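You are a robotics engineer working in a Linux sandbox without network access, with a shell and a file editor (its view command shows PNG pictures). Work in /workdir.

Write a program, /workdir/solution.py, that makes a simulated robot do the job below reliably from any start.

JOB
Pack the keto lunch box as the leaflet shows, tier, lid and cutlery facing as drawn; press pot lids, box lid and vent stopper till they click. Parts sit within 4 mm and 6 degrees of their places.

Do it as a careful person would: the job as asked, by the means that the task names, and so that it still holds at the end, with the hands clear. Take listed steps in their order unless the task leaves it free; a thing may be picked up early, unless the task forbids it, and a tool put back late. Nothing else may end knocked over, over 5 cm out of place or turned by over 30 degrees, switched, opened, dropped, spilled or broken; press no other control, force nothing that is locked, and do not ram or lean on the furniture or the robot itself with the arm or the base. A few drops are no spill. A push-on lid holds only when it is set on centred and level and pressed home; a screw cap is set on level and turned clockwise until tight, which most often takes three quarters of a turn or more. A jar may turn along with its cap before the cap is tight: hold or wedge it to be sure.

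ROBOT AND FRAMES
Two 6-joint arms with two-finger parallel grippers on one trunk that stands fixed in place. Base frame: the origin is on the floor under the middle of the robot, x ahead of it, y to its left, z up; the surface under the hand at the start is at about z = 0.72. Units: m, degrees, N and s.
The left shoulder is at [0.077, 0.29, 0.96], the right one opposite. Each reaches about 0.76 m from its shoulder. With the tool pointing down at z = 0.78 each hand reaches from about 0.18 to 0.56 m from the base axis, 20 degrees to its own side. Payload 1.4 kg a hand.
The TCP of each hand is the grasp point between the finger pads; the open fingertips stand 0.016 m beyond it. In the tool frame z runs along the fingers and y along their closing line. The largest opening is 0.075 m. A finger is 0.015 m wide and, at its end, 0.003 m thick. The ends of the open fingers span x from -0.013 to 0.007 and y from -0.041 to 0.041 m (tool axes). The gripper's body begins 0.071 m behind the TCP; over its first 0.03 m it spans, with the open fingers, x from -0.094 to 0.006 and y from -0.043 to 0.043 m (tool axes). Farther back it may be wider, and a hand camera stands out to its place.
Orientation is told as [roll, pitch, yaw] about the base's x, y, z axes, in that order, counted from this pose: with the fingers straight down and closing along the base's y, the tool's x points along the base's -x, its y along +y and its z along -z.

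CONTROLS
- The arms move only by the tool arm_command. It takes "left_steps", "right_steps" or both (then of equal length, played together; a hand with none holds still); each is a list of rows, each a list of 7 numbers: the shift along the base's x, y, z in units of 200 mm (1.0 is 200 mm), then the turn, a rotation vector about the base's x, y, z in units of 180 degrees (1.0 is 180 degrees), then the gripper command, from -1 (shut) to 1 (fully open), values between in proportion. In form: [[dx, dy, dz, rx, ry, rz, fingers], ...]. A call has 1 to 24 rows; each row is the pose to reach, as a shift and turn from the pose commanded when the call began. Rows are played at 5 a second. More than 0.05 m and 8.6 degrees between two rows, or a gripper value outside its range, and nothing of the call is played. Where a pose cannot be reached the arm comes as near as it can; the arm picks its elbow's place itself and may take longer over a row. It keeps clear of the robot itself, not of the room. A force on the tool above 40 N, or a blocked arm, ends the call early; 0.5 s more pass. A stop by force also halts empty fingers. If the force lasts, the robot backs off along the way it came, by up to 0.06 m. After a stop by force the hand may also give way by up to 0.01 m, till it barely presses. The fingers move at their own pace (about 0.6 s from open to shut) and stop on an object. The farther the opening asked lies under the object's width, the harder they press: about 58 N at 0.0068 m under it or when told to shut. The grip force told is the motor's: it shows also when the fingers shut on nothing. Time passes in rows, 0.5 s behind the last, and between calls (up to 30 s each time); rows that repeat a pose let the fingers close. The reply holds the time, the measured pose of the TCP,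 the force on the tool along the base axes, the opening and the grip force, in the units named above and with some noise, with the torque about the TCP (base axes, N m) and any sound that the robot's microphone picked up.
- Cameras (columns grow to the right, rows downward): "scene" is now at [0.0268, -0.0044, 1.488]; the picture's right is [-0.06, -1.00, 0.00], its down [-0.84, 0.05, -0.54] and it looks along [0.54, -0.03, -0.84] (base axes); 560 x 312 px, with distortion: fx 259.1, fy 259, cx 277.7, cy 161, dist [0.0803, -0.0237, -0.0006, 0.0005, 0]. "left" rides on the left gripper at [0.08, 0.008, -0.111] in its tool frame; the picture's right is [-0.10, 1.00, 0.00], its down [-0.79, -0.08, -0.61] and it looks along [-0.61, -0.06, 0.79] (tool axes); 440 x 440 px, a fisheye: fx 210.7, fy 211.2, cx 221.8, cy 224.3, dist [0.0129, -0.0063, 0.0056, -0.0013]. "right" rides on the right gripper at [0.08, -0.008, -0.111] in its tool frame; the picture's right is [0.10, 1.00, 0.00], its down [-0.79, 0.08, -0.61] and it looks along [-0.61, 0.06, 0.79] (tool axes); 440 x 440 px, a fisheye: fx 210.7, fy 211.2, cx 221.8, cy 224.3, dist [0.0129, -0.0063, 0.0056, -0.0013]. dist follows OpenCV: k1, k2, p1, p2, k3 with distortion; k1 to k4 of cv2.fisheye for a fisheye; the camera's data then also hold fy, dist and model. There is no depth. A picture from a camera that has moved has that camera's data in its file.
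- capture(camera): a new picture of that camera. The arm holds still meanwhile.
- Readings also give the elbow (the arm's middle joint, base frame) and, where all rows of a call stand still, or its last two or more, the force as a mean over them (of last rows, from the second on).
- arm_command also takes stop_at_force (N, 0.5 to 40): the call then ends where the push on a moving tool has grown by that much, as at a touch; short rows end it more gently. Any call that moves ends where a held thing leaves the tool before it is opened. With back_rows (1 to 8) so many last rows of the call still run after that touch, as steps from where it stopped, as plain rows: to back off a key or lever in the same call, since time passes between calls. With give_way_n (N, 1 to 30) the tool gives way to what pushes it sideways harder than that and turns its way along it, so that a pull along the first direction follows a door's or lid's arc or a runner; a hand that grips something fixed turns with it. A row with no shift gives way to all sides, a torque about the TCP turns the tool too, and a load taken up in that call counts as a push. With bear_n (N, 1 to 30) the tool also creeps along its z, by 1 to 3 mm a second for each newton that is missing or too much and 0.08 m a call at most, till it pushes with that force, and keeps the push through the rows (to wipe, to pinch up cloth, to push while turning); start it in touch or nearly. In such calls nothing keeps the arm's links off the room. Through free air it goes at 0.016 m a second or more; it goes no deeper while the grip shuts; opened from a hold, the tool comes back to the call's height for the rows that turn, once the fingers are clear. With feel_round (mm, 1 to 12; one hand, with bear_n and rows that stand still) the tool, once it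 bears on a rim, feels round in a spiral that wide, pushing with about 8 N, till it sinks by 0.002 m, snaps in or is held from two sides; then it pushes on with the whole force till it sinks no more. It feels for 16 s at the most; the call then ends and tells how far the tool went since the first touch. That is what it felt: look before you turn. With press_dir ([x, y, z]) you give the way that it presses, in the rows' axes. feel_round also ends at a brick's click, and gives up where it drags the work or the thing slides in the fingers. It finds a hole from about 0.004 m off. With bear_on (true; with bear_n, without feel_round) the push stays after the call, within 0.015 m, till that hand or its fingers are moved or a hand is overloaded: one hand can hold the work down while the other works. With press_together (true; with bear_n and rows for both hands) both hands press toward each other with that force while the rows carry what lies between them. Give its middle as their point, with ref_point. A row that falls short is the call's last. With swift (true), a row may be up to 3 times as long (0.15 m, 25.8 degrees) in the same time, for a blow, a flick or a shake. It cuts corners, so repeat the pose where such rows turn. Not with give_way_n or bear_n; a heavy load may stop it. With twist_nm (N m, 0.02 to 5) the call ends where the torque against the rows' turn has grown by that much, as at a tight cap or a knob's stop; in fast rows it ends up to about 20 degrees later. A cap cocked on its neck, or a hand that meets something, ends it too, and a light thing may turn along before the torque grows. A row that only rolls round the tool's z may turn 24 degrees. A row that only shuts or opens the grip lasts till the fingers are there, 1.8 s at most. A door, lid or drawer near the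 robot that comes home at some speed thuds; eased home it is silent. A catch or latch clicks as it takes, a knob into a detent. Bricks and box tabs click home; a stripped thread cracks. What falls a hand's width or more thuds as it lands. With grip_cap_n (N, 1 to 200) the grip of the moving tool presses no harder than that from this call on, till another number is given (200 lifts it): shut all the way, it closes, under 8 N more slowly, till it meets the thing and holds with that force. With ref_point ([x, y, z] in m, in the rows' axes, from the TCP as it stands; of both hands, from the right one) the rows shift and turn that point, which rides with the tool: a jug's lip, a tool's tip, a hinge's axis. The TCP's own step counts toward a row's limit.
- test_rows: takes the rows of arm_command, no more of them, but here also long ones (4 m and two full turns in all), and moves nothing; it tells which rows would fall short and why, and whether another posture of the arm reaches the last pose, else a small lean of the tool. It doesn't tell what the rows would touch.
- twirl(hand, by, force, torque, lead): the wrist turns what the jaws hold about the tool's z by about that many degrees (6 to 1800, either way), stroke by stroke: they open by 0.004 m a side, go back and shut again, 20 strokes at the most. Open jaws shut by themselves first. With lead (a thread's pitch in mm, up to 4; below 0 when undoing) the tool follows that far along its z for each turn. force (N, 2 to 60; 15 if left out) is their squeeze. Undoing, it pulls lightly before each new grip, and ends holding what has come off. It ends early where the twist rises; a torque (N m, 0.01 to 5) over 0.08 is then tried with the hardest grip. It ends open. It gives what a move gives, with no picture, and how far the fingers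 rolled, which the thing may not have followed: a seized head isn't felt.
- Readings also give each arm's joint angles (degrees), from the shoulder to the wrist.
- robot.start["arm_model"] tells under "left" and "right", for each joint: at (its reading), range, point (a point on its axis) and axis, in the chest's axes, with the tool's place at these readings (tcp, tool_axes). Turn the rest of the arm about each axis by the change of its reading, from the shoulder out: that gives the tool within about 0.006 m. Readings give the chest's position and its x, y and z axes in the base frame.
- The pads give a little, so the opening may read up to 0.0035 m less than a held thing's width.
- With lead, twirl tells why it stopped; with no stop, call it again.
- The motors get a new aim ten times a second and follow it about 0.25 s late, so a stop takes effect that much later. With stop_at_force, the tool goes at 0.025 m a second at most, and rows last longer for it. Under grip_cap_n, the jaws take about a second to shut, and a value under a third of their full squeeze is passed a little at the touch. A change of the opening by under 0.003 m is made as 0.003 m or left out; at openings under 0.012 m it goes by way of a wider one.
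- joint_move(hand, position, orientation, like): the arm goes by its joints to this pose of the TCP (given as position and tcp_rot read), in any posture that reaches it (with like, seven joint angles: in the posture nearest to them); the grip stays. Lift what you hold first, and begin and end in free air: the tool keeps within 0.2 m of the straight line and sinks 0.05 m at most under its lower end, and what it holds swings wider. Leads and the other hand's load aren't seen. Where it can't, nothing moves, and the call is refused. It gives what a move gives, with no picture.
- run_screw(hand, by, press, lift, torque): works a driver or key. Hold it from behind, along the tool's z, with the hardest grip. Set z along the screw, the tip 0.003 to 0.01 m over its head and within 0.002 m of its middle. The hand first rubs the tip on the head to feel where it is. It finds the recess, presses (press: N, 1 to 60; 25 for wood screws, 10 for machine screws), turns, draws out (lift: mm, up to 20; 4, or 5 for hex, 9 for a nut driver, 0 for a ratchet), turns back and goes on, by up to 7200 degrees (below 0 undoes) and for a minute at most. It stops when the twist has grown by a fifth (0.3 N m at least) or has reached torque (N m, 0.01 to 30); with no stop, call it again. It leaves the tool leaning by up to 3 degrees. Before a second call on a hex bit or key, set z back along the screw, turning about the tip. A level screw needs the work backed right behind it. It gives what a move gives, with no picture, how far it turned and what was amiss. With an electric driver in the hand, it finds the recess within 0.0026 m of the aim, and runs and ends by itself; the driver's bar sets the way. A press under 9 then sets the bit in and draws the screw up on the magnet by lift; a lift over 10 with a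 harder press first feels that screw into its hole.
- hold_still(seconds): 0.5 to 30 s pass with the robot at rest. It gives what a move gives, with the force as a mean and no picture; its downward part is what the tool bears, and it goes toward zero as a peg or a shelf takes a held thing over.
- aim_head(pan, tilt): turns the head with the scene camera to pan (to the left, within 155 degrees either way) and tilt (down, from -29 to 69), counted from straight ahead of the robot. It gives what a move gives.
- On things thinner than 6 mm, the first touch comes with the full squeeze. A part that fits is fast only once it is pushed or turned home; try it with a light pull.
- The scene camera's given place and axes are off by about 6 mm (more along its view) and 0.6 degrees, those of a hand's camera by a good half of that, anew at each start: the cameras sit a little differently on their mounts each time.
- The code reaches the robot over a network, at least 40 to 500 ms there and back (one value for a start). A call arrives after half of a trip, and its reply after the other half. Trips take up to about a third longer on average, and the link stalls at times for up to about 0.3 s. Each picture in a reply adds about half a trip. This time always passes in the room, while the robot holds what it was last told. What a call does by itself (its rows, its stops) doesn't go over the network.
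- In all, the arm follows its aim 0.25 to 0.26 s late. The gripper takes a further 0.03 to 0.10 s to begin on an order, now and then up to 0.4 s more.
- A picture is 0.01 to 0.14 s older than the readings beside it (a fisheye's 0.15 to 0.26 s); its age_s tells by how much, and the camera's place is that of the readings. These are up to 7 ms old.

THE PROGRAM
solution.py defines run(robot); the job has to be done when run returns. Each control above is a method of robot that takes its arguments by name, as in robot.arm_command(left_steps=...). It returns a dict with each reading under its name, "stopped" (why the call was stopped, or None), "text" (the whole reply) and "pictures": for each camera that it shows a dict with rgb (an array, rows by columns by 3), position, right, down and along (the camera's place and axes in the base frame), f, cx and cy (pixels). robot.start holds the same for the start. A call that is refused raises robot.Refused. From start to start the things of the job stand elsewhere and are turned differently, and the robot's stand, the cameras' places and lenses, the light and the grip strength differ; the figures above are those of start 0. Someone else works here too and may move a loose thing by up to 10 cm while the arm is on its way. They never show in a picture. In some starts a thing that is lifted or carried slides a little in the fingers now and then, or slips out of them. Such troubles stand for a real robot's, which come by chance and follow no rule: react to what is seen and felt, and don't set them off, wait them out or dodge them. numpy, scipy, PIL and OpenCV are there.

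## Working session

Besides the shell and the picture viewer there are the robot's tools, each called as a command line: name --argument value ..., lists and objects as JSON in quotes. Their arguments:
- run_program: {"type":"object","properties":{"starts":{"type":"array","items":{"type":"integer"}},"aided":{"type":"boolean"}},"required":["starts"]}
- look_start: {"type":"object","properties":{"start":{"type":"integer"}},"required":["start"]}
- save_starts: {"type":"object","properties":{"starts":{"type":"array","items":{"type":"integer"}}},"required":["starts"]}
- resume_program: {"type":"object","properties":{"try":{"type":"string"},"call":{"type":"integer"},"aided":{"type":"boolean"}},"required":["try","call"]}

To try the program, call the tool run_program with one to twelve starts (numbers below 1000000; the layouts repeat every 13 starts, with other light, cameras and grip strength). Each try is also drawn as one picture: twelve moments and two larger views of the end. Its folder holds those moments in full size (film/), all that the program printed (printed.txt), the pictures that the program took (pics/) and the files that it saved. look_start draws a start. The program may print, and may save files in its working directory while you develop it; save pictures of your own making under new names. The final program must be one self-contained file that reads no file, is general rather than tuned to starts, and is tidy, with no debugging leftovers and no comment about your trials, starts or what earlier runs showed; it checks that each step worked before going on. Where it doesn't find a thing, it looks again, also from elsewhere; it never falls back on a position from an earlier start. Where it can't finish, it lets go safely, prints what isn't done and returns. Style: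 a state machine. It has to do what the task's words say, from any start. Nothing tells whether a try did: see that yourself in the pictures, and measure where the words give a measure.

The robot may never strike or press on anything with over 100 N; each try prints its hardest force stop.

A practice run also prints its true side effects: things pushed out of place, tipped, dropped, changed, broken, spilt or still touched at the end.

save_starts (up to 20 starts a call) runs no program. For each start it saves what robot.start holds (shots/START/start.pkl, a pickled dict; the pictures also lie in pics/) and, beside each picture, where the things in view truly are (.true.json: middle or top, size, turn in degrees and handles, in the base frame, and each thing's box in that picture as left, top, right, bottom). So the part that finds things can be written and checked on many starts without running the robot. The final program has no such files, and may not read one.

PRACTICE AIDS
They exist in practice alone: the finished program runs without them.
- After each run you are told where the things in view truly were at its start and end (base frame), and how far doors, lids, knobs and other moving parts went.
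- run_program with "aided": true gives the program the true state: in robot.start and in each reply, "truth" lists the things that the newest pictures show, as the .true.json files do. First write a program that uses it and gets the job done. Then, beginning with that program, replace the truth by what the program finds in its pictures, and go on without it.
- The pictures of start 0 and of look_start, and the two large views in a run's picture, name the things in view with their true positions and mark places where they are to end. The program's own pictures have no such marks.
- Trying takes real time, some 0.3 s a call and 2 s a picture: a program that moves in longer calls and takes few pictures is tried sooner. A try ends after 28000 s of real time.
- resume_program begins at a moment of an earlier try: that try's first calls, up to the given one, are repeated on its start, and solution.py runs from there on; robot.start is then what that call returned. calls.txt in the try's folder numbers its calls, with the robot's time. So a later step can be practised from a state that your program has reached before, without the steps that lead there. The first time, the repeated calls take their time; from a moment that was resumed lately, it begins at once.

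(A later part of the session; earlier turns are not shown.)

```bash
cd /workdir && cat src/40_picture.py src/50_belief.py
```

```text
# ---------------------------------------------------------------- pictures

class Picture:
    def __init__(self, data, light=1.0):
        self.fisheye = data["model"] == "fisheye"
        self.focal = np.array([data["f"], data["fy"]], float)
        self.centre = np.array([data["cx"], data["cy"]], float)
        self.dist = np.array(data["dist"], float)
        u, _, v = np.linalg.svd(np.array([data["right"], data["down"], data["along"]]).T)
        self.camera = pose(data["position"], u @ v)
        self.rgb = np.minimum(data["rgb"] / np.float32(light), np.float32(255 / np.max(light)))

    def project(self, points):
        """Pixels of points given in the camera's frame."""
        k = self.dist
        if self.fisheye:
            r = np.hypot(points[..., 0], points[..., 1])[..., None] + 1e-12
            t = np.arctan2(r, points[..., 2:]).clip(max=1.4)
            flat = points[..., :2] / r * t * (1 + t**2 * (k[0] + t**2 * (k[1] + t**2 * (k[2] + t**2 * k[3]))))
        else:
            flat = (points[..., :2] / points[..., 2:].clip(min=1e-3)).clip(-1.6, 1.6)
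            r2 = dot(flat, flat)[..., None]
            flat = (flat * (1 + r2 * (k[0] + r2 * (k[1] + r2 * k[4])) + 2 * (flat @ k[[3, 2]])[..., None])
                    + r2 * k[[3, 2]])
        return flat * self.focal + self.centre

    def slopes(self, points):
        pixels = self.project(points)
        return pixels, np.stack([self.project(points + 1e-5 * axis) - pixels for axis in (X, Y, Z)], -1) * 1e5

    def shows(self, pixels):
        """Whether pixels lie in the picture and, in a hand's picture, off the gripper's body."""
        inside = ((pixels > 3) & (pixels < np.array(self.rgb.shape[1::-1]) - 4)).all(-1)
        if self.fisheye:
            inside &= (norm(pixels - 220) < 222) & (pixels[..., 1] < 400)
            inside &= (pixels[..., 1] < 280) | (abs(pixels[..., 0] - 222) > 130)
        return inside

    def sample(self, pixels):
        pixels = pixels.astype(np.float32)
        return cv2.remap(self.rgb, pixels[..., 0], pixels[..., 1], cv2.INTER_CUBIC,
                         borderMode=cv2.BORDER_REPLICATE).clip(0)

    def table_light(self):
        """How bright the table is in red, green and blue, beside its usual look."""
        points = apply(inv(self.camera), np.mgrid[0.25:0.7:60j, -0.6:0.55:150j, TABLE:TABLE:1j].reshape(3, -1).T)
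        pixels = self.project(points)
        rgb = self.sample(pixels[None, self.shows(pixels) & (points[:, 2] > 0)])[0] + 1
        bright, cast = rgb.max(1), np.ones(3)
        clear = (bright > 0.6 * np.percentile(bright, 80)) & (bright < 245)
        for limit in 4, 3, 2.5:
            wood = norm(tones(rgb / cast, COLOURS["wood"])[:, :2]) < limit
            cast = np.median((rgb / rgb[:, 1:2])[wood & clear], 0) / [1.16, 1, 0.75]
        return cast * np.percentile((rgb / cast)[wood].max(1), 70) / 185

    def edges_near(self, rim, shaded, reach):
        """The five offsets along each of a rim's normals that look most like the edge of a thing of that colour,
        with scores. In the hand's shade any edge counts a little."""
        offsets = np.arange(-reach - 3, reach + 3.1, 0.5)
        lines = rim.pixel[:, None] + offsets[:, None] * rim.normal[:, None]
        aside = (rim.normal[:, ::-1] * [1, -1])[:, None]
        rgb = (self.sample(lines - 1.2 * aside) + self.sample(lines) + self.sample(lines + 1.2 * aside)) / 3
        step = norm(rgb[:, 7:-5] + rgb[:, 8:-4] - rgb[:, 5:-7] - rgb[:, 4:-8]) / 3
        bright = rgb.sum(-1) + 3
        contrast = step / (0.02 * bright[:, 6:-6] + 4)
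        unlike = norm(tones(rgb, rim.colour[:, None]))
        within, beyond = unlike[:, 2:-10], unlike[:, 10:-2]
        own = 1 / (1 + (within / 3) ** 4)
        lit = bright[:, 8:-4] > bright[:, 4:-8]
        gate = np.where(rim.inner[:, None], 0.5 * lit * own / (1 + (beyond / 3) ** 4),
                        own * (0.1 + np.clip((beyond - within) / 1.5, -0.1, 0.9)))
        gate = np.maximum(gate, 0.25 * (shaded & ~rim.inner)[:, None])
        a, b, c = step[:, :-2], step[:, 1:-1], step[:, 2:]
        score = ((b >= a) & (b > c)) * (gate * contrast**2 / (0.25 + contrast**2))[:, 1:-1]
        bleed = 0.5 * (bright[:, 3:-11] - bright[:, 11:-3]) / (bright[:, 3:-11] + bright[:, 11:-3])
        bleed -= 0.13 * ~rim.inner[:, None]
        place = offsets[7:-7] + 0.25 * ((c - a) / (2 * b - a - c + 1e-6)).clip(-1, 1) - bleed
        best = np.argsort(-score, axis=1)[:, :5]
        return np.take_along_axis(place, best, 1), np.take_along_axis(score, best, 1)

    def outlines(self, shapes, placings, wanted):
        """The unhidden edge points of the wanted shapes, which stand at the given poses in the camera's frame,
        and how each moves in the picture as its shape moves."""
        rows = []
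        for i in wanted:
            T = placings[i]
            point, tangent, out, colour, wall, inner, outline, shows = shapes[i].contour(inv(T)[:3, 3])
            seen = apply(T, point)
            keep = np.flatnonzero(shows & self.shows(self.project(seen)) & (seen[:, 2] > 0.02))
            pixels, slopes = self.slopes(seen[keep])
            slopes = slopes @ T[:3, :3]
            normal = unit(np.einsum("nij,nj->ni", slopes, tangent[keep])[:, ::-1] * [1, -1])
            gain = np.einsum("ni,nij->nj", normal, slopes)
            side = np.where(dot(gain, out[keep]) < 0, -1, 1)[:, None]
            probe = seen[keep] - 2 * MM * unit(seen[keep]) + 0.7 * MM * out[keep] @ T[:3, :3].T
            rows.append((np.full(len(keep), i), 10000 * i + wall[keep], probe, pixels, normal * side, colour[keep],
                         inner[keep], outline[keep], side * np.c_[gain, np.cross(point[keep], gain)]))
        columns = [np.concatenate(column) for column in zip(*rows)]
        free = np.ones(len(columns[0]), bool)
        for i, (shape, T) in enumerate(zip(shapes, placings)):
            margin = np.where(i in wanted, -0.3 * MM, 2 * MM)
            free[free] = ~shape.hides(inv(T)[:3, 3], apply(inv(T), columns[2][free]), margin)
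        names = "owner", "wall", "point", "pixel", "normal", "colour", "inner", "outline", "gain"
        return SimpleNamespace(**{name: column[free] for name, column in zip(names, columns)})

    def search(self, eye, shape, floor, area):
        """Scores and poses, best first, at which an upright shape's outline parts its colour from other colours."""
        step = np.clip(shape.reach / 12, 2.5 * MM, 10 * MM)
        spots = np.mgrid[area[0]:area[1]:step, area[2]:area[3]:step].reshape(2, -1).T
        spots = np.c_[spots, np.full(len(spots), floor)]
        seen = apply(inv(eye), spots + shape.middle[2] * Z)
        pixels = self.project(seen)
        keep = self.shows(pixels) & (seen[:, 2] > 0.05) & (norm(seen) < (0.4 if shape.small else 2))
        if not keep.any():
            return []
        spots, pixels, seen = spots[keep], pixels[keep], seen[keep]
        tone = tones(cv2.GaussianBlur(self.rgb, (3, 3), 0.5), shape.colour).astype(np.float32)
        width = np.median(shape.high - shape.low) * self.focal[0] / np.median(norm(seen))
        cover = cv2.blur((norm(tone) < 3.5).astype(np.float32), (int(width) + 2,) * 2)
        keep = cover[tuple(pixels[:, ::-1].astype(int).T)] > 0.1 + 3 * shape.reach
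        spots, pixels = spots[keep], pixels[keep]
        tiles = np.floor(spots[:, :2] / 0.08) @ [1000, 1]
        turns = max(1, int(shape.period * DEG * shape.reach / (2 * step)))
        best, yaws = np.zeros(len(spots)), np.zeros(len(spots))
        for tile in np.unique(tiles):
            members = np.flatnonzero(tiles == tile)
            for yaw in np.arange(turns) * shape.period / turns:
                T = inv(eye) @ pose(spots[members].mean(0), yaw=yaw)
                rim = self.outlines([shape], [T], [0])
                keep = rim.outline & (rim.colour == shape.colour).all(1)
                keep &= ~shape.hides(inv(T)[:3, 3], apply(inv(T), 3 * rim.point), -0.3 * MM)
                keep = np.flatnonzero(keep)[::max(1, keep.sum() // 40)]
                if len(keep) < 8:
                    continue
                inset = max(1.4, 0.7 * step * self.focal[0] / norm(T[:3, 3])) * rim.normal[keep]
                at = pixels[members, None] + rim.pixel[keep] - self.project(apply(T, shape.middle[2] * Z))
                inside, outside = (cv2.remap(tone, (at + k * inset).astype(np.float32), None, cv2.INTER_LINEAR)
                                   for k in (-1, 1.3))
                own = np.median(inside, 1)[:, None]
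                parted = np.clip((norm(outside - own) - norm(inside - own)) / 2, -0.3, 1) * (norm(inside) < 4.5)
                score = parted.mean(1) / (1 + (norm(own[:, 0]) / 5) ** 2)
                yaws[members[score > best[members]]] = yaw
                best[members] = np.maximum(best[members], score)
        found = []
        while len(found) < 8 and len(best) and best.max() > 0.2:
            i = best.argmax()
            found.append((best[i], pose(spots[i], yaw=yaws[i])))
            best[norm(spots - spots[i]) < 0.03] = 0
        return found
# ---------------------------------------------------------------- belief

PINCH = np.array([2, 0, 10]) * MM  # the point between the fingertips, in the tool's frame
COMPASS = np.array([np.cos(np.arange(8) * np.pi / 8), np.sin(np.arange(8) * np.pi / 8)])


class Frame:
    """An uncertain pose that rides on another frame, or on the room."""

    def __init__(self, belief, parent, local, sigmas):
        self.belief, self.parent, self.local = belief, parent, local
        self.index = slice(len(belief.cov), len(belief.cov) + len(sigmas))
        belief.cov = block_diag(belief.cov, np.diag(np.square(sigmas)))
        belief.frames.append(self)

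    @property
    def pose(self):
        return self.parent.pose @ self.local if self.parent else self.local

    @property
    def position(self):
        return self.pose[:3, 3]

    def rides(self, other):
        return self is other or (self.parent is not None and self.parent.rides(other))

    def jacobian(self):
        J = self.parent.jacobian() if self.parent else np.zeros((6, len(self.belief.cov)))
        J[:, self.index] = adjoint(self.pose)
        return J

    def jacobian_from(self, other):
        return adjoint(inv(self.pose)) @ (self.jacobian() - (other.jacobian() if other else 0))

    def doubt(self, other=None):
        """Standard deviations of this pose as seen from another frame."""
        J = self.jacobian_from(other)
        return np.sqrt(dot(J @ self.belief.cov, J).clip(0))

    def correct(self, step):
        self.local = self.local @ twist(step)

    def loosen(self, variance):
        self.belief.cov[self.index, self.index] += variance

    def forget(self, keep=np.zeros(6)):
        self.belief.cov[self.index] *= keep[:, None]
        self.belief.cov[:, self.index] *= keep

    def put(self, parent, local, sigmas):
        self.parent, self.local = parent, local
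        self.forget()
        self.loosen(np.diag(np.square(sigmas)))

    def assume(self, local, sigmas, about=np.eye(4)):
        """Takes in that the frame's pose on its parent is about this one; the sigmas count at the pose `about`."""
        back, weight = adjoint(inv(about)), np.diag(np.square(1 / sigmas))
        miss = back @ untwist(inv(self.local) @ local)
        self.belief.update(back @ self.jacobian_from(self.parent), weight, weight @ miss)

    def hang(self, parent, turn=np.eye(4)):
        """Lets the frame ride on another from now on, with its own axes turned so."""
        change = np.eye(len(self.belief.cov))
        change[self.index] = adjoint(inv(turn)) @ self.jacobian_from(parent)
        self.belief.cov = change @ self.belief.cov @ change.T
        self.parent, self.local = parent, (inv(parent.pose) @ self.pose if parent else self.pose) @ turn


class Thing(Frame):
    def __init__(self, belief, name, shape):
        super().__init__(belief, None, np.eye(4), np.zeros(6))
        self.name, self.shape = name, shape
        self.known, self.held, self.strikes = False, False, 0
        self.shown = 0  # its outline's points in the last picture
        self.match = 0.0  # the share of them that fitted, on its worst sides
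        self.support = 0.0  # how many of all its edge points fitted
        self.freedom = self.loose()  # how it may move by itself
        self.props, self.floor = [], 0.0  # how it may stand propped up over its floor, just after it was let go

    @property
    def seen(self):
        return self.shown >= 10 and self.match > 0.35

    def variance(self, flat, height=0.0, tilt=0.0, yaw=0.0):
        """The variance of a move about the thing's middle, given in millimetres and degrees."""
        turns = np.array([1, 1, self.shape.period > 0]) * min(1, 0.08 / self.shape.reach)
        root = adjoint(pose(self.shape.middle)) * spread(flat, height, tilt, yaw) * np.r_[1, 1, 1, turns]
        return root @ root.T

    def loose(self):
        """The variance of a move on a level top, or in a rack."""
        uneven, lean = 0.25 * (self.parent is None), 3 * DEG * (self.name == "divider")
        return self.variance(4, uneven, uneven, 3) + np.diag(np.r_[0, 0, 0, lean, 0, 0] ** 2)

    def lift(self, place):
        """How high the highest point of the thing's foot stands over a place."""
        foot = self.shape.corners * [1, 1, 0]
        return (apply(self.pose, foot)[:, 2] - apply(place, foot)[:, 2]).max()

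    def levelled(self, point):
        """The thing's pose, set upright about one of its points unless it clearly leans."""
        upright = pose(apply(self.pose, point), yaw=yaw_of(self.pose)) @ pose(-point)
        return upright if tilt_of(self.pose) < 5 else self.pose

    def settle(self, height, may_tip):
        """Takes in that the thing, once let go, has most likely come to rest level at that height."""
        level = pose([*apply(self.local, self.shape.middle[2] / 2 * Z)[:2], height], yaw=yaw_of(self.local))
        foot = self.shape.corners[self.shape.corners[:, 2] < self.shape.low[2] + 4 * MM]
        props = [untwist(inv(level) @ self.local)]
        for way in X, Y, -X, -Y:
            edge = (foot @ way).max()
            props.append(adjoint(pose(edge * way))[:, 3:] @ np.cross(Z, way) * min(2.5 * MM / edge, 6 * DEG))
        self.local, self.props, self.floor = level, props if may_tip else [], height + self.shape.low[2]
        self.forget(np.array([1, 1, 0, 0, 0, 1]))
        self.loosen(self.variance(1, 0.25, 0.25, 0.7))

    def moves(self):
        """The ways in which the thing may have moved: how unlikely each is, its variance, and whether it tips."""
        slides = [(2.5 * np.sqrt(times) + 1.5 * (times > 0), times**2 * self.freedom, False) for times in (0, 0.4, 1, 3)]
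        return slides + [(6, 0.3 * self.freedom + np.outer(prop, prop), True) for prop in self.props]

    def sinks(self, move):
        return apply(self.local @ twist(move), self.shape.corners)[:, 2].min() < self.floor - 1 * MM

    def clamp(self, arm, grasp):
        """Takes in that the fingers have centred the thing, which can now slip only along their pads."""
        across = grasp[:3, 1]
        pinch = pose(apply(grasp, PINCH), np.array([np.cross(across, Z), across, Z]).T)
        free, keyed = 1e3, self.shape.period > 0
        self.hang(arm)
        self.loosen(self.variance(2 if keyed else 0.7, 0.2, 0.5, 2))
        root = adjoint(pinch) * [0, 3 * MM, 0, 4 * DEG * keyed, 0, 4 * DEG * keyed]
        self.loosen(root @ root.T)
        self.assume(inv(grasp), np.array([free, 0.4 * MM, free, 0.6 * DEG, free, 0.4 * DEG if keyed else free]), pinch)
        root = adjoint(pinch) * [3 * MM, 0.3 * MM, 3 * MM, 0.4 * DEG, 4 * DEG, 0.4 * DEG]
        self.held, self.freedom, self.props = True, root @ root.T, []

    def unclamp(self, base):
        self.hang(base)
        self.held, self.freedom = False, self.loose()


class Belief:
    """One Gaussian over the errors of all frames."""

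    def __init__(self):
        self.frames, self.cov = [], np.zeros((0, 0))

    def gain(self, slopes, weight):
        shared = self.cov @ slopes.T
        return shared @ np.linalg.inv(np.eye(len(weight)) + weight @ slopes @ shared)

    def update(self, slopes, weight, pull):
        """Takes in a measurement of `slopes @ errors`, given in information form."""
        gain = self.gain(slopes, weight)
        for frame in self.frames:
            frame.correct(gain[frame.index] @ pull)
        self.cov = self.cov - gain @ weight @ (slopes @ self.cov)
        self.cov = (self.cov + self.cov.T) / 2

    def fit(self, picture, camera, things, blockers):
        """Fits the things to the picture's edges, from coarse to fine. Gives what the edges tell about their poses
        in the camera's frame, the edges' mean log likelihood, and how unlikely those poses were."""
        shapes = [thing.shape for thing in things + blockers]
        believed = [inv(camera.pose) @ thing.pose for thing in things + blockers]
        slopes = np.vstack([thing.jacobian_from(camera) for thing in things])
        blur = np.concatenate([spread(1.5, 2.5, 1, 1) * (0.05 + norm(T[:3, 3])) for T in believed[:len(things)]])
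        prior = slopes @ self.cov @ slopes.T + np.diag(blur**2)
        change = np.zeros((len(things), 6))
        for thing in things:
            thing.shown, thing.match, thing.support = 0, 0.0, 0.0
        for widths in ((1.4, 1.0, 0.7, 0.5), (0.4, 0.28, 0.2), (0.1, 0.05, 0.0)):
            placings = [T @ twist(d) for T, d in zip(believed, change)] + believed[len(things):]
            rim = picture.outlines(shapes, placings, range(len(things)))
            if len(rim.owner) < 10:
                return None
            gain = np.zeros((len(rim.owner), len(things), 6))
            gain[np.arange(len(gain)), rim.owner] = rim.gain
            gain = gain.reshape(len(gain), -1)
            doubt = np.sqrt(dot(gain @ prior, gain))
            reach = int(np.clip(2.5 * widths[0] * np.percentile(doubt, 98) + 3, 4, 30))
            places, scores = picture.edges_near(rim, np.array([thing.held for thing in things])[rim.owner], reach)
            places = places + (gain @ change.ravel())[:, None]
            wall = np.unique(rim.wall, return_inverse=True)[1]
            for width in np.repeat(widths, 2):
                sigma = np.hypot(width * doubt, 0.9)
                bell = np.exp(-0.5 * ((places - (gain @ change.ravel())[:, None]) / sigma[:, None]) ** 2)
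                near = scores * bell
                total = np.bincount(wall, near.sum(1))
                share = near.sum(1) / (total[wall] + 0.08)
                weighted = gain.T * (0.6 * share / sigma**2)
                weight, pull = weighted @ gain, weighted @ (dot(near, places) / (near.sum(1) + 1e-9))
                change = np.linalg.solve(np.eye(len(pull)) + prior @ weight, prior @ pull).reshape(-1, 6)
        for i, thing in enumerate(things):
            own = (rim.owner == i) & rim.outline
            thing.shown, thing.support = own.sum(), share[rim.owner == i].sum()
            fitted, facing = (total / (total + 0.08))[wall[own]], (rim.normal[own] @ COMPASS) ** 4
            thing.match = ((fitted @ facing + 2 * fitted.sum() / max(1, own.sum())) / (facing.sum(0) + 2)).min()
        trusted = np.repeat([thing.seen for thing in things], 6)
        weight = weight * np.outer(trusted, trusted)
        soften = np.linalg.inv(np.eye(len(weight)) + weight * blur**2)
        best = np.zeros(len(total))
        np.maximum.at(best, wall, (bell * scores / (scores + 0.08)).max(1))
        likeness = np.log(0.1 + best).mean()
        surprise = (change.ravel() @ np.linalg.solve(prior, change.ravel())
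                    + np.linalg.slogdet(np.eye(len(weight)) + prior @ soften @ weight)[1]) / 2
        return SimpleNamespace(slopes=slopes, weight=soften @ weight, pull=soften @ (pull * trusted), count=len(best),
                               change=change, likeness=likeness, surprise=surprise, rim=rim, share=share)

    def observe(self, picture, camera, things, blockers):
        """Corrects all frames by the things that fit the picture."""
        fit = things and self.fit(picture, camera, things, blockers)
        if fit:
            self.update(fit.slopes, fit.weight, fit.pull)
```

```bash
cd /workdir && cat src/60_arm.py src/65_steps.py
```

```text
# ---------------------------------------------------------------- arms

def hand_points(width, spare=0.0):
    """Points on the fingers, as they open from a width by so much more, and on the gripper's body and camera."""
    fingers = []
    for z in np.arange(16, -71, -3.0):
        thick = np.interp(-z, [-16, 13, 50], [2.5, 7, 22.5]) + spare / MM / 2
        far = np.interp(-z, [-16, -10, 28, 44, 55], [-6, -11, -49, -70, -95])
        fingers += [(x, side * (width / MM / 2 + y), z) for x in np.linspace(far, 7, 6) for side in (-1, 1)
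                    for y in (0, thick)]
    body = [(x, y, z) for x in range(-94, 7, 10) for y in range(-50, 51, 10) for z in (-71, -100)]
    body += [(x, y, z) for x in (58, 80, 102) for y in (-28, -14, 0, 14, 28) for z in (-92, -115, -140)]
    return np.array(fingers) * MM, np.array(body) * MM


class Stopped(Exception):
    """A move ended early."""


class Arm(Frame):
    """An arm whose pose is the true one of its tool: the readings, corrected by what the pictures have shown."""
    STAND, OFFSET, LASH, SAG, WOBBLE = (slice(6 * i, 6 * i + 6) for i in range(5))
    WOBBLES = np.array([0.12, 0.06, 0.06, 0.08, 0.1, 0.1]) * DEG
    BIAS = spread(15, 25, 8, 4)
    FRICTION = np.array([0.9, 1.3, -1.25, 1.25, 1.15, 1.0]) * DEG
    STIFFNESS = np.array([77, 77, 77, 10, 10, 10])

    def __init__(self, belief, robot, side):
        sigmas = np.r_[spread(8, 6, 0.8, 0.1), np.array([0.7, 1, 1, 1.2, 1.8, 1.5]) * DEG,
                       np.array([0.15, 0.04, 0.04, 0.04, 0.1, 0.05]) * DEG,
                       np.array([0, 0.1, 0.1, 0.3, 0.3, 0.1]) * DEG, self.WOBBLES]
        super().__init__(belief, None, np.eye(4), sigmas)
        self.robot, self.side, self.errors = robot, side, np.zeros(30)
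        start, model = robot.start, robot.start["arm_model"][side]
        chest = pose(start["chest position"], np.transpose(start["chest axes"]))
        self.real = norm(np.array(model["axis"])) > 0.5
        self.axes = unit(np.array(model["axis"])[self.real]) @ chest[:3, :3].T
        self.sense = np.sign(self.axes[0, 2])  # which way the first and the last joint count
        self.pivots = apply(chest, model["point"])[self.real]
        self.rest = np.radians(model["at"])[self.real]
        self.limits = np.radians(model["range"])[self.real] + np.array([7, -7]) * DEG
        self.limits[2, 0] = 42 * DEG  # a straighter elbow makes friction read as a great force
        self.rest_pose = chest @ pose(model["tcp"], Rotation.from_matrix(np.transpose(model["tool_axes"])).as_matrix())
        self.joints = self.wanted = self.ordered = self.rest
        self.bias = np.zeros(6)  # how far a command has to lie from where the tool is to come to rest
        self.opening, self.clicked = 0.075, False
        self.mount = inv(self.read_pose(start)) @ Picture(start["pictures"][side]).camera
        self.camera = Frame(belief, self, self.mount, spread(3.5, 3.5, 0.3, 0.3))
        self.fingers = [Thing(belief, "finger", finger_shape(sign)) for sign in (-1, 1)]
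        self.note(start)
        self.stay()

    def forward(self, joints):
        """The tool's pose at these joint angles, and the joints' twists."""
        T, twists = np.eye(4), np.zeros((6, 6))
        for j, (axis, pivot) in enumerate(zip(self.axes, self.pivots)):
            twists[:3, j], twists[3:, j] = apply(T, pivot), T[:3, :3] @ axis
            R = rot(axis * (joints[j] - self.rest[j]))
            T = T @ pose(pivot - R @ pivot, R)
        twists[:3] = np.cross(twists[:3].T, twists[3:].T).T
        return T @ self.rest_pose, twists

    def inverse(self, goal, joints, excess=3 * DEG):
        """The joint angles near the given ones that come nearest to a pose, and how far they fall short."""
        scale, limits = np.array([1, 1, 1, 0.4, 0.4, 0.4]), self.limits + [-excess, excess]
        for _ in range(25):
            T, twists = self.forward(joints)
            miss = scale * np.r_[goal[:3, 3] - T[:3, 3], rotvec(goal @ inv(T))]
            J = scale[:, None] * (adjoint(pose(-T[:3, 3])) @ twists)
            step = J.T @ np.linalg.solve(J @ J.T + (1e-6 + 0.02 * norm(miss)) * np.eye(6), miss)
            before, joints = joints, np.clip(joints + step / max(1, abs(step).max() / 0.5), *limits.T)
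            if abs(joints - before).max() < 1e-4:
                break
        return joints, norm(miss)

    def posture(self, goal):
        """Joint angles for a true pose of the tool, or None where it is out of reach."""
        way = goal[:3, 3] - 0.19 * goal[:3, 2] - self.pivots[0]
        heading = np.arctan2(way[1], way[0])
        roll = wrap(heading / DEG - np.arctan2(-goal[0, 1], goal[1, 1]) / DEG) * DEG
        guess = self.sense * heading, 0.5, 1.4, 1.0, 1.57, self.sense * roll
        joints, miss = self.solve(goal, np.clip(guess, *self.limits.T), 0)
        return joints if miss < 0.3 * MM else None

    def solve(self, goal, joints, excess=3 * DEG):
        offset = self.errors[self.OFFSET] + self.errors[self.WOBBLE]
        joints, miss = self.inverse(inv(self.stand()) @ goal, joints + offset, excess)
        return joints - offset - self.errors[self.SAG] * self.torques(joints), miss

    def torques(self, joints):
        T, twists = self.forward(joints)
        return twists.T @ np.r_[-12 * Z, np.cross(apply(T, [-0.03, 0, -0.13]), -12 * Z)]

    def stand(self):
        return pose(self.pivots[0]) @ twist(self.errors[self.STAND]) @ pose(-self.pivots[0])

    def correct(self, step):
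        self.errors = self.errors + step
        self.factors = np.array([np.ones(6), np.tanh((self.ordered - self.joints) / 0.003),
                                 self.torques(self.joints), np.ones(6)])
        T, self.twists = self.forward(self.joints + (self.errors[6:].reshape(4, 6) * self.factors).sum(0))
        self.local = self.stand() @ T

    def jacobian(self):
        J = np.zeros((6, len(self.belief.cov)))
        J[:, self.index] = np.hstack([adjoint(pose(self.pivots[0]))] + [self.twists * f for f in self.factors])
        return J

    def read_pose(self, reply):
        turn = Rotation.from_euler("xyz", reply[self.side + "_tcp_rot"], degrees=True).as_matrix()
        return pose(reply[self.side + "_position"], turn @ tool(0))

    def note(self, reply):
        """Takes in the readings of a reply."""
        self.reply = reply
        self.width, self.squeeze = reply[self.side + "_gripper_width"], reply[self.side + "_finger_force"]
        for finger, sign in zip(self.fingers, (-1, 1)):
            finger.put(self, pose(sign * self.width / 2 * Y), np.zeros(6))
        self.arrive(self.read_pose(reply), np.radians(reply[self.side + "_joint angles"])[self.real])

    def listen(self, reply):
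        """Notes whether a part has clicked home and not come off again."""
        for sound in re.findall(r"\b(click|snap|pop)\b", reply.get("text", "")):
            self.clicked = sound != "pop"

    def arrive(self, read, near):
        before, (self.joints, _) = self.joints, self.inverse(read, near, 1)
        keep = np.exp(-np.sqrt(abs(self.joints - before).max() / (15 * DEG)))
        wobble = np.arange(self.index.start, self.index.stop)[self.WOBBLE]
        self.belief.cov[wobble] *= keep
        self.belief.cov[:, wobble] *= keep
        self.belief.cov[wobble, wobble] += (1 - keep**2) * self.WOBBLES**2
        self.errors[self.WOBBLE] *= keep
        self.correct(0)

    def play(self, path, **options):
        """Commands the joint angles of a path, one row each."""
        for first in range(0, len(path), 24):
            aims = [self.forward(joints)[0] for joints in path[first:first + 24]]
            aims = [pose(T[:3, 3] + self.bias[:3], rot(self.bias[3:]) @ T[:3, :3]) for T in aims]
            rows = [[*(T[:3, 3] - self.aim[:3, 3]) / 0.2, *rotvec(T @ inv(self.aim)) / np.pi,
                     np.clip(self.opening / 0.0375 - 1, -1, 1)] for T in aims]
            reply = self.robot.arm_command(**{self.side + "_steps": np.array(rows).tolist()}, **options)
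            short = re.search(r"out of reach.*?row (\d+)", reply["text"])
            last = min(int(short[1]), len(aims)) - 1 if short else len(aims) - 1
            self.aim, self.wanted = aims[last], path[first + last]
            self.ordered = self.inverse(self.aim, self.wanted, 1)[0]
            self.note(reply)
            self.listen(reply)
            if reply["stopped"] and not short:
                self.stay()
            if reply["stopped"] or short:
                raise Stopped

    def stay(self):
        """Takes the pose that the tool has got to for the commanded one."""
        self.aim, self.wanted, self.bias = self.read_pose(self.reply), self.joints, np.zeros(6)

    def route(self, start, end, pace=0.035):
        """Joint angles that lead the tool from one posture to another, round the shoulder and without tipping it."""
        A, B = self.forward(start)[0], self.forward(end)[0]
        a, b = A[:3, 3] - self.pivots[0], B[:3, 3] - self.pivots[0]
        swing = wrap(np.arctan2(b[1], b[0]) - np.arctan2(a[1], a[0]), 2 * np.pi)
        turn, rough = B[:3, :3] @ A[:3, :3].T, self.sense * (end - start) @ [1, 0, 0, 0, 0, -1]
        yaw = rough + wrap(np.arctan2(turn[1, 0] - turn[0, 1], turn[0, 0] + turn[1, 1]) - rough, 2 * np.pi)
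        tip = rotvec(rot(-yaw * Z) @ turn)
        length = max(norm(b - a) / pace, (abs(yaw) + norm(tip)) / (3.2 * pace))
        count, path = int(1.25 * length) + 1, [start]
        for t in np.arange(1, count) / count:
            t -= np.sin(2 * np.pi * t) / 30
            position = self.pivots[0] + rot(t * swing * Z) @ (a + t * (rot(-swing * Z) @ b - a))
            path.append(self.inverse(pose(position, rot(t * yaw * Z) @ rot(t * tip) @ A[:3, :3]), path[-1])[0])
        return self.bridged(path + [end])

    def bridged(self, path):
        """The path behind its first posture, with rows put in where a step is too long for one."""
        rows = []
        for start, end in zip(path, path[1:]):
            step = untwist(inv(self.forward(start)[0]) @ self.forward(end)[0])
            count = int(max(norm(step[:3]) / 0.04, norm(step[3:]) / 0.125, norm(end - start) / 0.17)) + 1
            rows += [start + (end - start) * (i + 1) / count for i in range(count)]
        return rows

    def move(self, *goals, pace=0.035, **options):
        """Goes through true poses of the tool, each drawn toward the shoulder where it lies out of reach."""
        path = [self.wanted]
        for goal in goals:
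            inward = unit((self.pivots[0] - goal[:3, 3]) * [1, 1, 0])
            postures = (self.posture(shifted(goal, far * inward)) for far in np.arange(0, 0.08, 0.008))
            end = next((joints for joints in postures if joints is not None), None)
            path += self.route(path[-1], self.solve(goal, path[-1])[0] if end is None else end, pace)
        self.play(path[1:] + path[-1:], **options)

    def glide(self, goal, rows=3, shake=1.0, strain=0.0):
        """Goes a short way under a tremor."""
        start, end = self.wanted, self.solve(goal, self.wanted)[0]
        A, B = self.forward(start)[0], self.forward(end)[0]
        way = untwist(inv(A) @ B)
        rows = max(rows, int(norm(way[:3]) / 0.008), int(norm(way[3:]) / 0.03))
        if rows > 16:
            self.play(self.route(start, self.inverse(A @ twist(way * (1 - 8 / rows)), start)[0], 0.02))
            return self.glide(goal, 8, shake, strain)
        path = [self.inverse(A @ twist(way * (i + 1) / rows), start)[0] for i in range(rows - 1)]
        self.shiver(path + [end + strain], shake)

    def shiver(self, path, shake):
        """Plays a path under a tremor, which frees the joints from their friction and then dies away."""
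        tremor = shake * self.FRICTION
        tremor[1] *= np.interp(norm(self.position[:2] - self.pivots[0, :2]), [0.25, 0.6], [1, 1.45])
        amounts = np.r_[np.interp(np.arange(23), [max(0, len(path) - 8), 22], [1, 0.25]), 0]
        path = list(path) + [path[-1]] * (24 - len(path))
        self.play([joints + (-1) ** i * amounts[i] * tremor for i, joints in enumerate(path)])

    def strain(self, joints, force, point):
        """By how much the soft joints give when the tool pushes with that force at that point."""
        return self.forward(joints)[1].T @ np.r_[force, np.cross(point, force)] / self.STIFFNESS

    def press(self, goal, force, point):
        """Pushes straight down at a point, with the tool held up in that pose by what it touches."""
        joints = self.solve(goal, self.joints)[0]
        end = joints + self.strain(joints, -force * Z, point)
        self.shiver(np.linspace(self.wanted, end, 9)[1:], 0.5)

    def land(self, goal, force, point, within):
        """Sets the load down with a light push, and again with a better aim where it comes to rest aside."""
        for again in True, True, False:
            self.glide(goal, 12, 0.8, self.strain(self.joints, -force * Z, point))
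            miss = self.miss(goal)[:2]
            if norm(miss) < within or not again:
                return
            self.bias[:2] += 0.5 * miss.clip(-3 * MM, 3 * MM)
            self.glide(shifted(goal, 7 * MM * Z), 6, 0.8)

    def rub(self, goal, force, point, radius):
        """Bears lightly on a point and circles round a pose, so that what the tool holds slips into its seat."""
        joints = self.solve(goal, self.joints)[0]
        strain, path = self.strain(joints, -force * Z, point), []
        for i, size in enumerate(np.interp(np.arange(22), [0, 10, 17, 21], [0.3, 1, 1, 0])):
            aside = radius * size * rot(i * 0.75 * Z)[:, 0]
            path.append(self.solve(shifted(goal, aside), joints)[0] + strain)
        self.shiver(path, 0.8)

    def ease(self, goal, within, tries=3):
        """Glides to a pose in free air until the tool rests about that near it."""
        for slack in 1 + np.arange(tries) / 6:
            self.glide(goal)
            miss = self.miss(goal)
            off = norm(miss * [1, 1, 0.4, 0.08, 0.08, 0.08])
            self.bias = np.clip(self.bias + miss * (0.85 if off > 7 * MM else 0.5), -self.BIAS, self.BIAS)
            if off < within * slack:
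                return

    def miss(self, goal):
        return np.r_[goal[:3, 3] - self.position, rotvec(goal @ inv(self.pose))]

    def relax(self):
        """Takes the push off whatever the tool touches."""
        self.bias = np.zeros(6)
        self.play(self.bridged([self.wanted, self.joints]))

    def open(self, opening):
        self.opening = min(opening, 0.075)
        self.play([self.wanted] * 3)

    def shut(self, force, width):
        """Shuts the fingers till they hold a thing of that width with that force."""
        self.opening = max(0, width - 9 * MM) if force > 50 else 0
        for _ in range(5):
            before = self.width
            self.play([self.wanted] * 6, grip_cap_n=force)
            if self.squeeze > 0.7 * min(force, 50) and (force > 20 or abs(self.width - before) < 0.5 * MM):
                return

    def leeway(self, joints):
        """How far the hand's camera stays off the robot's body at these joint angles."""
        x, y, z = apply(self.forward(joints)[0], self.mount[:3, 3])
        return max(x - 0.19, z - 0.867, abs(y) - 0.45)
# ---------------------------------------------------------------- the leaflet

def grip(height, width, force=200, spots=((0, 0, 0),)):
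    """Where the fingertips take a part: their height over its foot, and spots as (x, y, heading of the tool)."""
    return SimpleNamespace(height=height * MM, width=width * MM, release=max(width + 6, 15) * MM, force=force,
                           spots=spots)


def step(name, base, at, entry, click=False, tip=0):
    """A part's place on its base. It is aligned `entry` above it, and set down tipped by `tip` where the hand
    needs the room."""
    return SimpleNamespace(name=name, base=base, place=pose(np.array(at) * MM), entry=entry * MM, click=click, tip=tip,
                           thing=None, done=False, tries=0, placings=0)


def error(step):
    """How far a step's part is off its place, as a share of the 4 mm and 6 degrees allowed."""
    shape, off = step.thing.shape, inv(step.place) @ step.thing.local
    turn = wrap(yaw_of(off), shape.period) if shape.period else 0
    shift = np.maximum(apply(off, shape.middle) - shape.middle, [-1, -1, 0])
    return max(norm(shift) / (4 * MM), np.hypot(tilt_of(off), turn) / 6)


LONG_WALLS = [(0, y, heading) for y in (-76.5, 76.5) for heading in (0, 180)]
SHORT_WALLS = [(x, 0, heading) for x in (-121.3, 121.3) for heading in (90, 270)]
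HANDLE = [(-12, 0, 0), (-12, 0, 180)]
SOFT = 5  # the grip on food, in newtons
PUSHES = 10, 18, 25, 32
GRIPS = {
    "box": grip(34, 3, spots=LONG_WALLS + SHORT_WALLS), "tier": grip(22, 3, spots=LONG_WALLS),
    "lid": grip(17, 12, spots=[(0, 0, 0), (0, 0, 180)]), "cradle": grip(30, 5),
    "ice pack": grip(13, 50, spots=[(0, y, 90) for y in (0, -14, -30, 30, -48, 48)]),
    "divider": grip(42, 3, spots=[(x, 0, 0) for x in (0, 25, -25, 45, -45)]),
    "pot": grip(28, 44, 12), "egg": grip(25, 43, SOFT), "cheese": grip(12, 44, SOFT), "pot lid": grip(8, 49, 32),
    "almond cup": grip(20, 51, SOFT), "olive cup": grip(20, 51, SOFT), "blueberry cup": grip(20, 51, SOFT),
    "stopper": grip(17, 21), "spoon": grip(3.5, 10, 20, HANDLE), "fork": grip(3.5, 10, 20, HANDLE)}
UNSTEADY = "egg", "divider"  # these stand only in a holder
SLIDING = "cradle", "ice pack", "cheese"  # nothing holds these in their places
LYING = {"box": 0, "egg": 10, "spoon": 15, "fork": 15}  # millimetres over the table where not on the bare tray


def leaflet():
    """The steps in their order. A base is given by the number of its step; x runs to the right, y to the back."""
    steps = [step("box", None, (0, 0, 0), 15),
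             step("cradle", 0, (0, 0, 4), 8), step("ice pack", 0, (80, 0, 4), 9, tip=9),
             step("pot", 0, (-80.1, 35.8, 4), 10), step("pot", 0, (-80.1, -35.8, 4), 10),
             step("egg", 1, (0, 36, 1.5), 10), step("egg", 1, (0, -36, 1.5), 10),
             step("cheese", 0, (80, 35.5, 22), 7), step("cheese", 0, (80, -35.5, 22), 7),
             step("pot lid", 3, (0, 0, 33), 11, True), step("pot lid", 4, (0, 0, 33), 11, True),
             step("divider", 0, (-39.7, 0, 4), 80), step("divider", 0, (39.7, 0, 4), 80),
             step("tier", 0, (0, 0, 66), 11),
             step("almond cup", 13, (-78, 0, 8.7), 10), step("olive cup", 13, (0, 0, 8.7), 10),
             step("blueberry cup", 13, (78, 0, 8.7), 10),
             step("lid", 13, (0, 0, 42), 12, True),
             step("stopper", 17, (96, 0, 8.3), 12, True),
             step("spoon", 17, (0, 46, 15.6), 13), step("fork", 17, (0, -46, 15.6), 13)]
    for one in steps:
        if one.name == "divider":
            one.place = one.place @ pose(yaw=90)
    return steps
```

```bash
cd /workdir && cat src/70_eyes.py
```

```text
# ---------------------------------------------------------------- seeing

def around(thing, reach):
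    x, y = thing.position[:2]
    return x - reach, x + reach, y - reach, y + reach


class Bench:
    """The table as the robot knows it: its arms, its cameras and the things of the job."""
    AREA = 0.22, 0.74, -0.66, 0.62

    def __init__(self, robot, names):
        self.robot, self.belief = robot, Belief()
        self.arms = {side: Arm(self.belief, robot, side) for side in ("left", "right")}
        self.things = [Thing(self.belief, name, SHAPES[name])
                       for name in sorted(names, key=lambda name: -SHAPES[name].reach)]
        self.light = {name: Picture(data).table_light() for name, data in robot.start["pictures"].items()}
        self.head = Frame(self.belief, None, Picture(robot.start["pictures"]["scene"]).camera, spread(6, 9, 0.6, 0.6))
        self.picture = self.camera = None

    @property
    def known(self):
        return [thing for thing in self.things if thing.known]

    def capture(self, arm=None):
        """Takes a picture with an arm's camera, once the arm is at rest, or with the head's."""
        name = arm.side if arm else "scene"
        for _ in range(3):
            reply = self.robot.capture(camera=name)
            self.picture = Picture(reply["pictures"][name], self.light[name])
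            if not arm:
                break
            arm.listen(reply)
            before = arm.position
            arm.arrive(self.picture.camera @ inv(arm.mount), arm.joints)
            if norm(arm.position - before) < 1.5 * MM:
                break
        self.camera = arm.camera if arm else self.head

    def others(self, *things):
        fingers = [finger for arm in self.arms.values() for finger in arm.fingers]
        return [thing for thing in self.known + fingers if thing not in things]

    def look(self, arm, *suspects):
        """Takes a picture and corrects the belief by it. The suspects may have moved since they were last seen,
        with whatever rides on them."""
        self.capture(arm)
        steady = [thing for thing in self.known if not any(map(thing.rides, suspects))]
        if arm and arm.opening > 0.07:
            steady += arm.fingers
        self.belief.observe(self.picture, self.camera, steady, self.others(*steady))
        for thing in steady:
            self.review(thing)
        for i, thing in enumerate(suspects):
            self.follow(thing, [other for other in self.known
                                if other.rides(thing) and not any(map(other.rides, suspects[i + 1:]))])

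    def review(self, thing):
        """Forgets a loose thing that twice hasn't been where it should."""
        if thing.seen:
            thing.strikes = 0
        elif thing.shown > 25 and thing.match < 0.15 and norm(thing.position - self.camera.position) < 0.4:
            thing.strikes += 1
            thing.known &= thing.strikes < 2 or thing.parent is not None or thing.name == "box"

    def follow(self, thing, group):
        """Takes a thing to have moved only where that makes its group fit the picture clearly better."""
        best, slack, count = -np.inf, 0 * thing.freedom, 0
        for cost, variance, tips in thing.moves():
            thing.loosen(variance)
            fit = self.belief.fit(self.picture, self.camera, group, self.others(*group))
            sunk = fit and tips and thing.sinks(self.belief.gain(fit.slopes, fit.weight)[thing.index] @ fit.pull)
            thing.loosen(-variance)
            if fit and not sunk and any(other.seen for other in group):
                count = count or fit.count
                evidence = 0.6 * count * fit.likeness - fit.surprise - cost
                if evidence > best:
                    best, slack = evidence, variance
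        thing.loosen(slack)
        fit = self.belief.fit(self.picture, self.camera, group, self.others(*group))
        if fit and (slack.any() or thing.shape.period or not thing.held):
            self.belief.update(fit.slopes, fit.weight, fit.pull)

    def explained(self, thing, T):
        """Whether a known thing stands in that place, or one of like colour covers it in the picture."""
        middle, eye = apply(T, thing.shape.middle)[None], self.camera.position
        for other in self.known:
            back = inv(other.pose)
            if other.shape.gap(apply(back, middle)) < 8 * MM:
                return True
            alike = other.shape.colour[:2] @ thing.shape.colour[:2] > 0.9 or other.name == "tier"
            if alike and other.shape.hides(apply(back, eye), apply(back, 2 * middle - eye))[0]:
                return True
        return False

    def candidates(self, thing, area, height):
        """Qualities and poses at which an unknown thing fits the last picture, standing as on its tray to within
        `height` millimetres."""
        doubt = spread(3 + 40 * thing.shape.reach, height, 0.2, 4 * (thing.shape.period > 0))
        if thing.name == "divider":
            doubt[3] = 3 * DEG
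        floor, last, found = TABLE + LYING.get(thing.name, 8) * MM, thing.pose, []
        for score, T in self.picture.search(self.camera.pose, thing.shape, floor, area):
            if score > 0.3 and not self.explained(thing, T):
                thing.put(None, T, doubt)
                self.belief.fit(self.picture, self.camera, [thing], self.others(thing))
                if thing.seen and score + 2 * thing.match > (1.95 if thing.shape.small else 1.3):
                    found.append((score + thing.match + 4 * thing.shape.reach, thing.name, T, doubt))
        thing.put(None, last, doubt)
        return found

    def find(self, area=AREA, height=0.3):
        """Seeks the unknown things in the last picture: the large ones first, lest a bit of one pass for a small one,
        and the small ones, which look alike, from near by and in rivalry."""
        missing = {thing.name: thing for thing in self.things if not thing.known}
        groups = [[thing] for thing in missing.values() if not thing.shape.small]
        groups.append([thing for thing in missing.values() if thing.shape.small])
        for group in groups:
            options = [option for thing in group for option in self.candidates(thing, area, height)]
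            for _, name, T, doubt in sorted(options, key=lambda option: -option[0]):
                thing = next((thing for thing in self.things if thing.name == name and not thing.known), None)
                if thing and not self.explained(thing, T):
                    thing.put(None, T, doubt)
                    self.admit(thing)

    def admit(self, thing):
        """Counts a thing as found, and takes its place from the last picture alone."""
        fit = self.belief.fit(self.picture, self.camera, [thing], self.others(thing))
        if thing.seen:
            thing.loosen(thing.variance(50, 0, 0, 30))
            self.belief.update(fit.slopes, fit.weight, fit.pull)
        thing.known, thing.strikes, thing.freedom = True, 1, thing.loose()
        self.face(thing)

    def face(self, thing):
        """Tells the two ends of a thing apart by what fits the last picture better."""
        if thing.shape.period < 360:
            return
        local, supports = thing.local, []
        for turn in (0, 180):
            thing.local = local @ pose(yaw=turn)
            self.belief.fit(self.picture, self.camera, [thing], self.others(thing))
            supports.append(thing.support)
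        thing.local = local
        if supports[1] > supports[0] + 4:
            thing.hang(thing.parent, pose(yaw=180))
            thing.loosen(thing.variance(3, 0, 0, 1))
        self.belief.observe(self.picture, self.camera, [thing], self.others(thing))

    def view(self, thing):
        """The last picture, with the camera and all else held as they stand now, and where a thing may be in it."""
        floors, area = np.arange(TABLE + 8 * MM, self.top() + 10 * MM, 0.03), around(thing, 0.2)
        hints = [hint for floor in floors for hint in self.picture.search(self.camera.pose, thing.shape, floor, area)]
        hints = [T for _, T in sorted(hints, key=lambda hint: -hint[0]) if not self.explained(thing, T)][:6]
        return SimpleNamespace(picture=self.picture, camera=SimpleNamespace(pose=self.camera.pose, jacobian=lambda: 0),
                               others=[SimpleNamespace(shape=other.shape, pose=other.pose) for other in self.others()],
                               hints=hints)

    def trial(self, thing, T, own, views):
        """Fits a thing from a rough pose, to one view and then to all. Gives how well it fits, and its pose."""
        wide, merits = thing.variance(4 + 60 * thing.shape.reach, 15, 15, 10), []
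        for size in 1, 0.6, 0.3:
            thing.put(None, T, np.zeros(6))
            thing.loosen(size**2 * wide)
            fit = self.belief.fit(own.picture, own.camera, [thing], own.others)
            if not fit or thing.match < 0.5 - 0.4 * size:
                return 0, T
            T = T @ twist(fit.change[0])
        for size in 0.6, 0.2:
            thing.put(None, T, np.zeros(6))
            thing.loosen(size**2 * wide)
            merits = []
            for view in [own] + [view for view in views if view is not own]:
                self.belief.observe(view.picture, view.camera, [thing], view.others)
                merits.append(thing.shown * (thing.match - 0.4))
            T = thing.pose
        sound = sorted(merits)[-2] > 5 and tilt_of(T) < 110 and apply(T, thing.shape.corners)[:, 2].min() > TABLE - 0.006
        return sound * sum(merits) * (1 - tilt_of(T) / 900), T

    def retrieve(self, thing, views):
        """Seeks a thing in several views at once, as it may have fallen and lie on others or lean on them."""
        middle, last = pose(thing.shape.middle), thing.pose
        tips = [0 * Z] + [tilt * DEG * rot(2 * np.pi * k / ways * Z)[:, 0]
                          for tilt, ways in ((28, 6), (90, 8 * thing.shape.small)) for k in range(ways)]
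        trials = [self.trial(thing, T @ middle @ pose(rotation=rot(tip)) @ inv(middle), view, views)
                  for view in views for T in view.hints for tip in tips]
        merit, T = max(trials, key=lambda trial: trial[0], default=(0, last))
        thing.put(None, T if merit > 0 else last, spread(2, 2, 1.5, 1.5 * (thing.shape.period > 0)))
        if merit > 0:
            self.admit(thing)

    def room(self, points, but=()):
        """How far the points stay off the known things."""
        gaps = [0.05]
        for thing in self.known:
            local = apply(inv(thing.pose), points)
            near = norm(local - thing.shape.middle) < thing.shape.reach + 0.03
            if near.any() and thing not in but:
                gaps.append(thing.shape.gap(local[near]))
        return min(gaps)

    def top(self):
        """The height of the tallest thing that stands on the table."""
        return max([TABLE + 0.07] + [apply(thing.pose, thing.shape.corners)[:, 2].max()
                                     for thing in self.known if not any(map(thing.rides, self.arms.values()))])

    def free_spot(self, thing, wish):
        """The pose nearest to a wished place at which a thing, facing the robot, keeps off the others' trays."""
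        spots = sorted(np.mgrid[-0.08:0.001:0.004, -0.06:0.061:0.02].reshape(2, -1).T, key=lambda s: norm(s * [1, 0.5]))
        spots = [pose([*(wish + shift), TABLE], yaw=-90) for shift in spots]
        feet = [apply(other.pose, other.shape.edges[:, :3]) for other in self.known if other is not thing]
        feet = np.vstack(feet + [Z])
        reach = (thing.shape.high - thing.shape.low)[:2] / 2 + 0.022
        return next((T for T in spots if (abs(apply(inv(T), feet)[:, :2]) > reach).any(1).all()), spots[-1])
```

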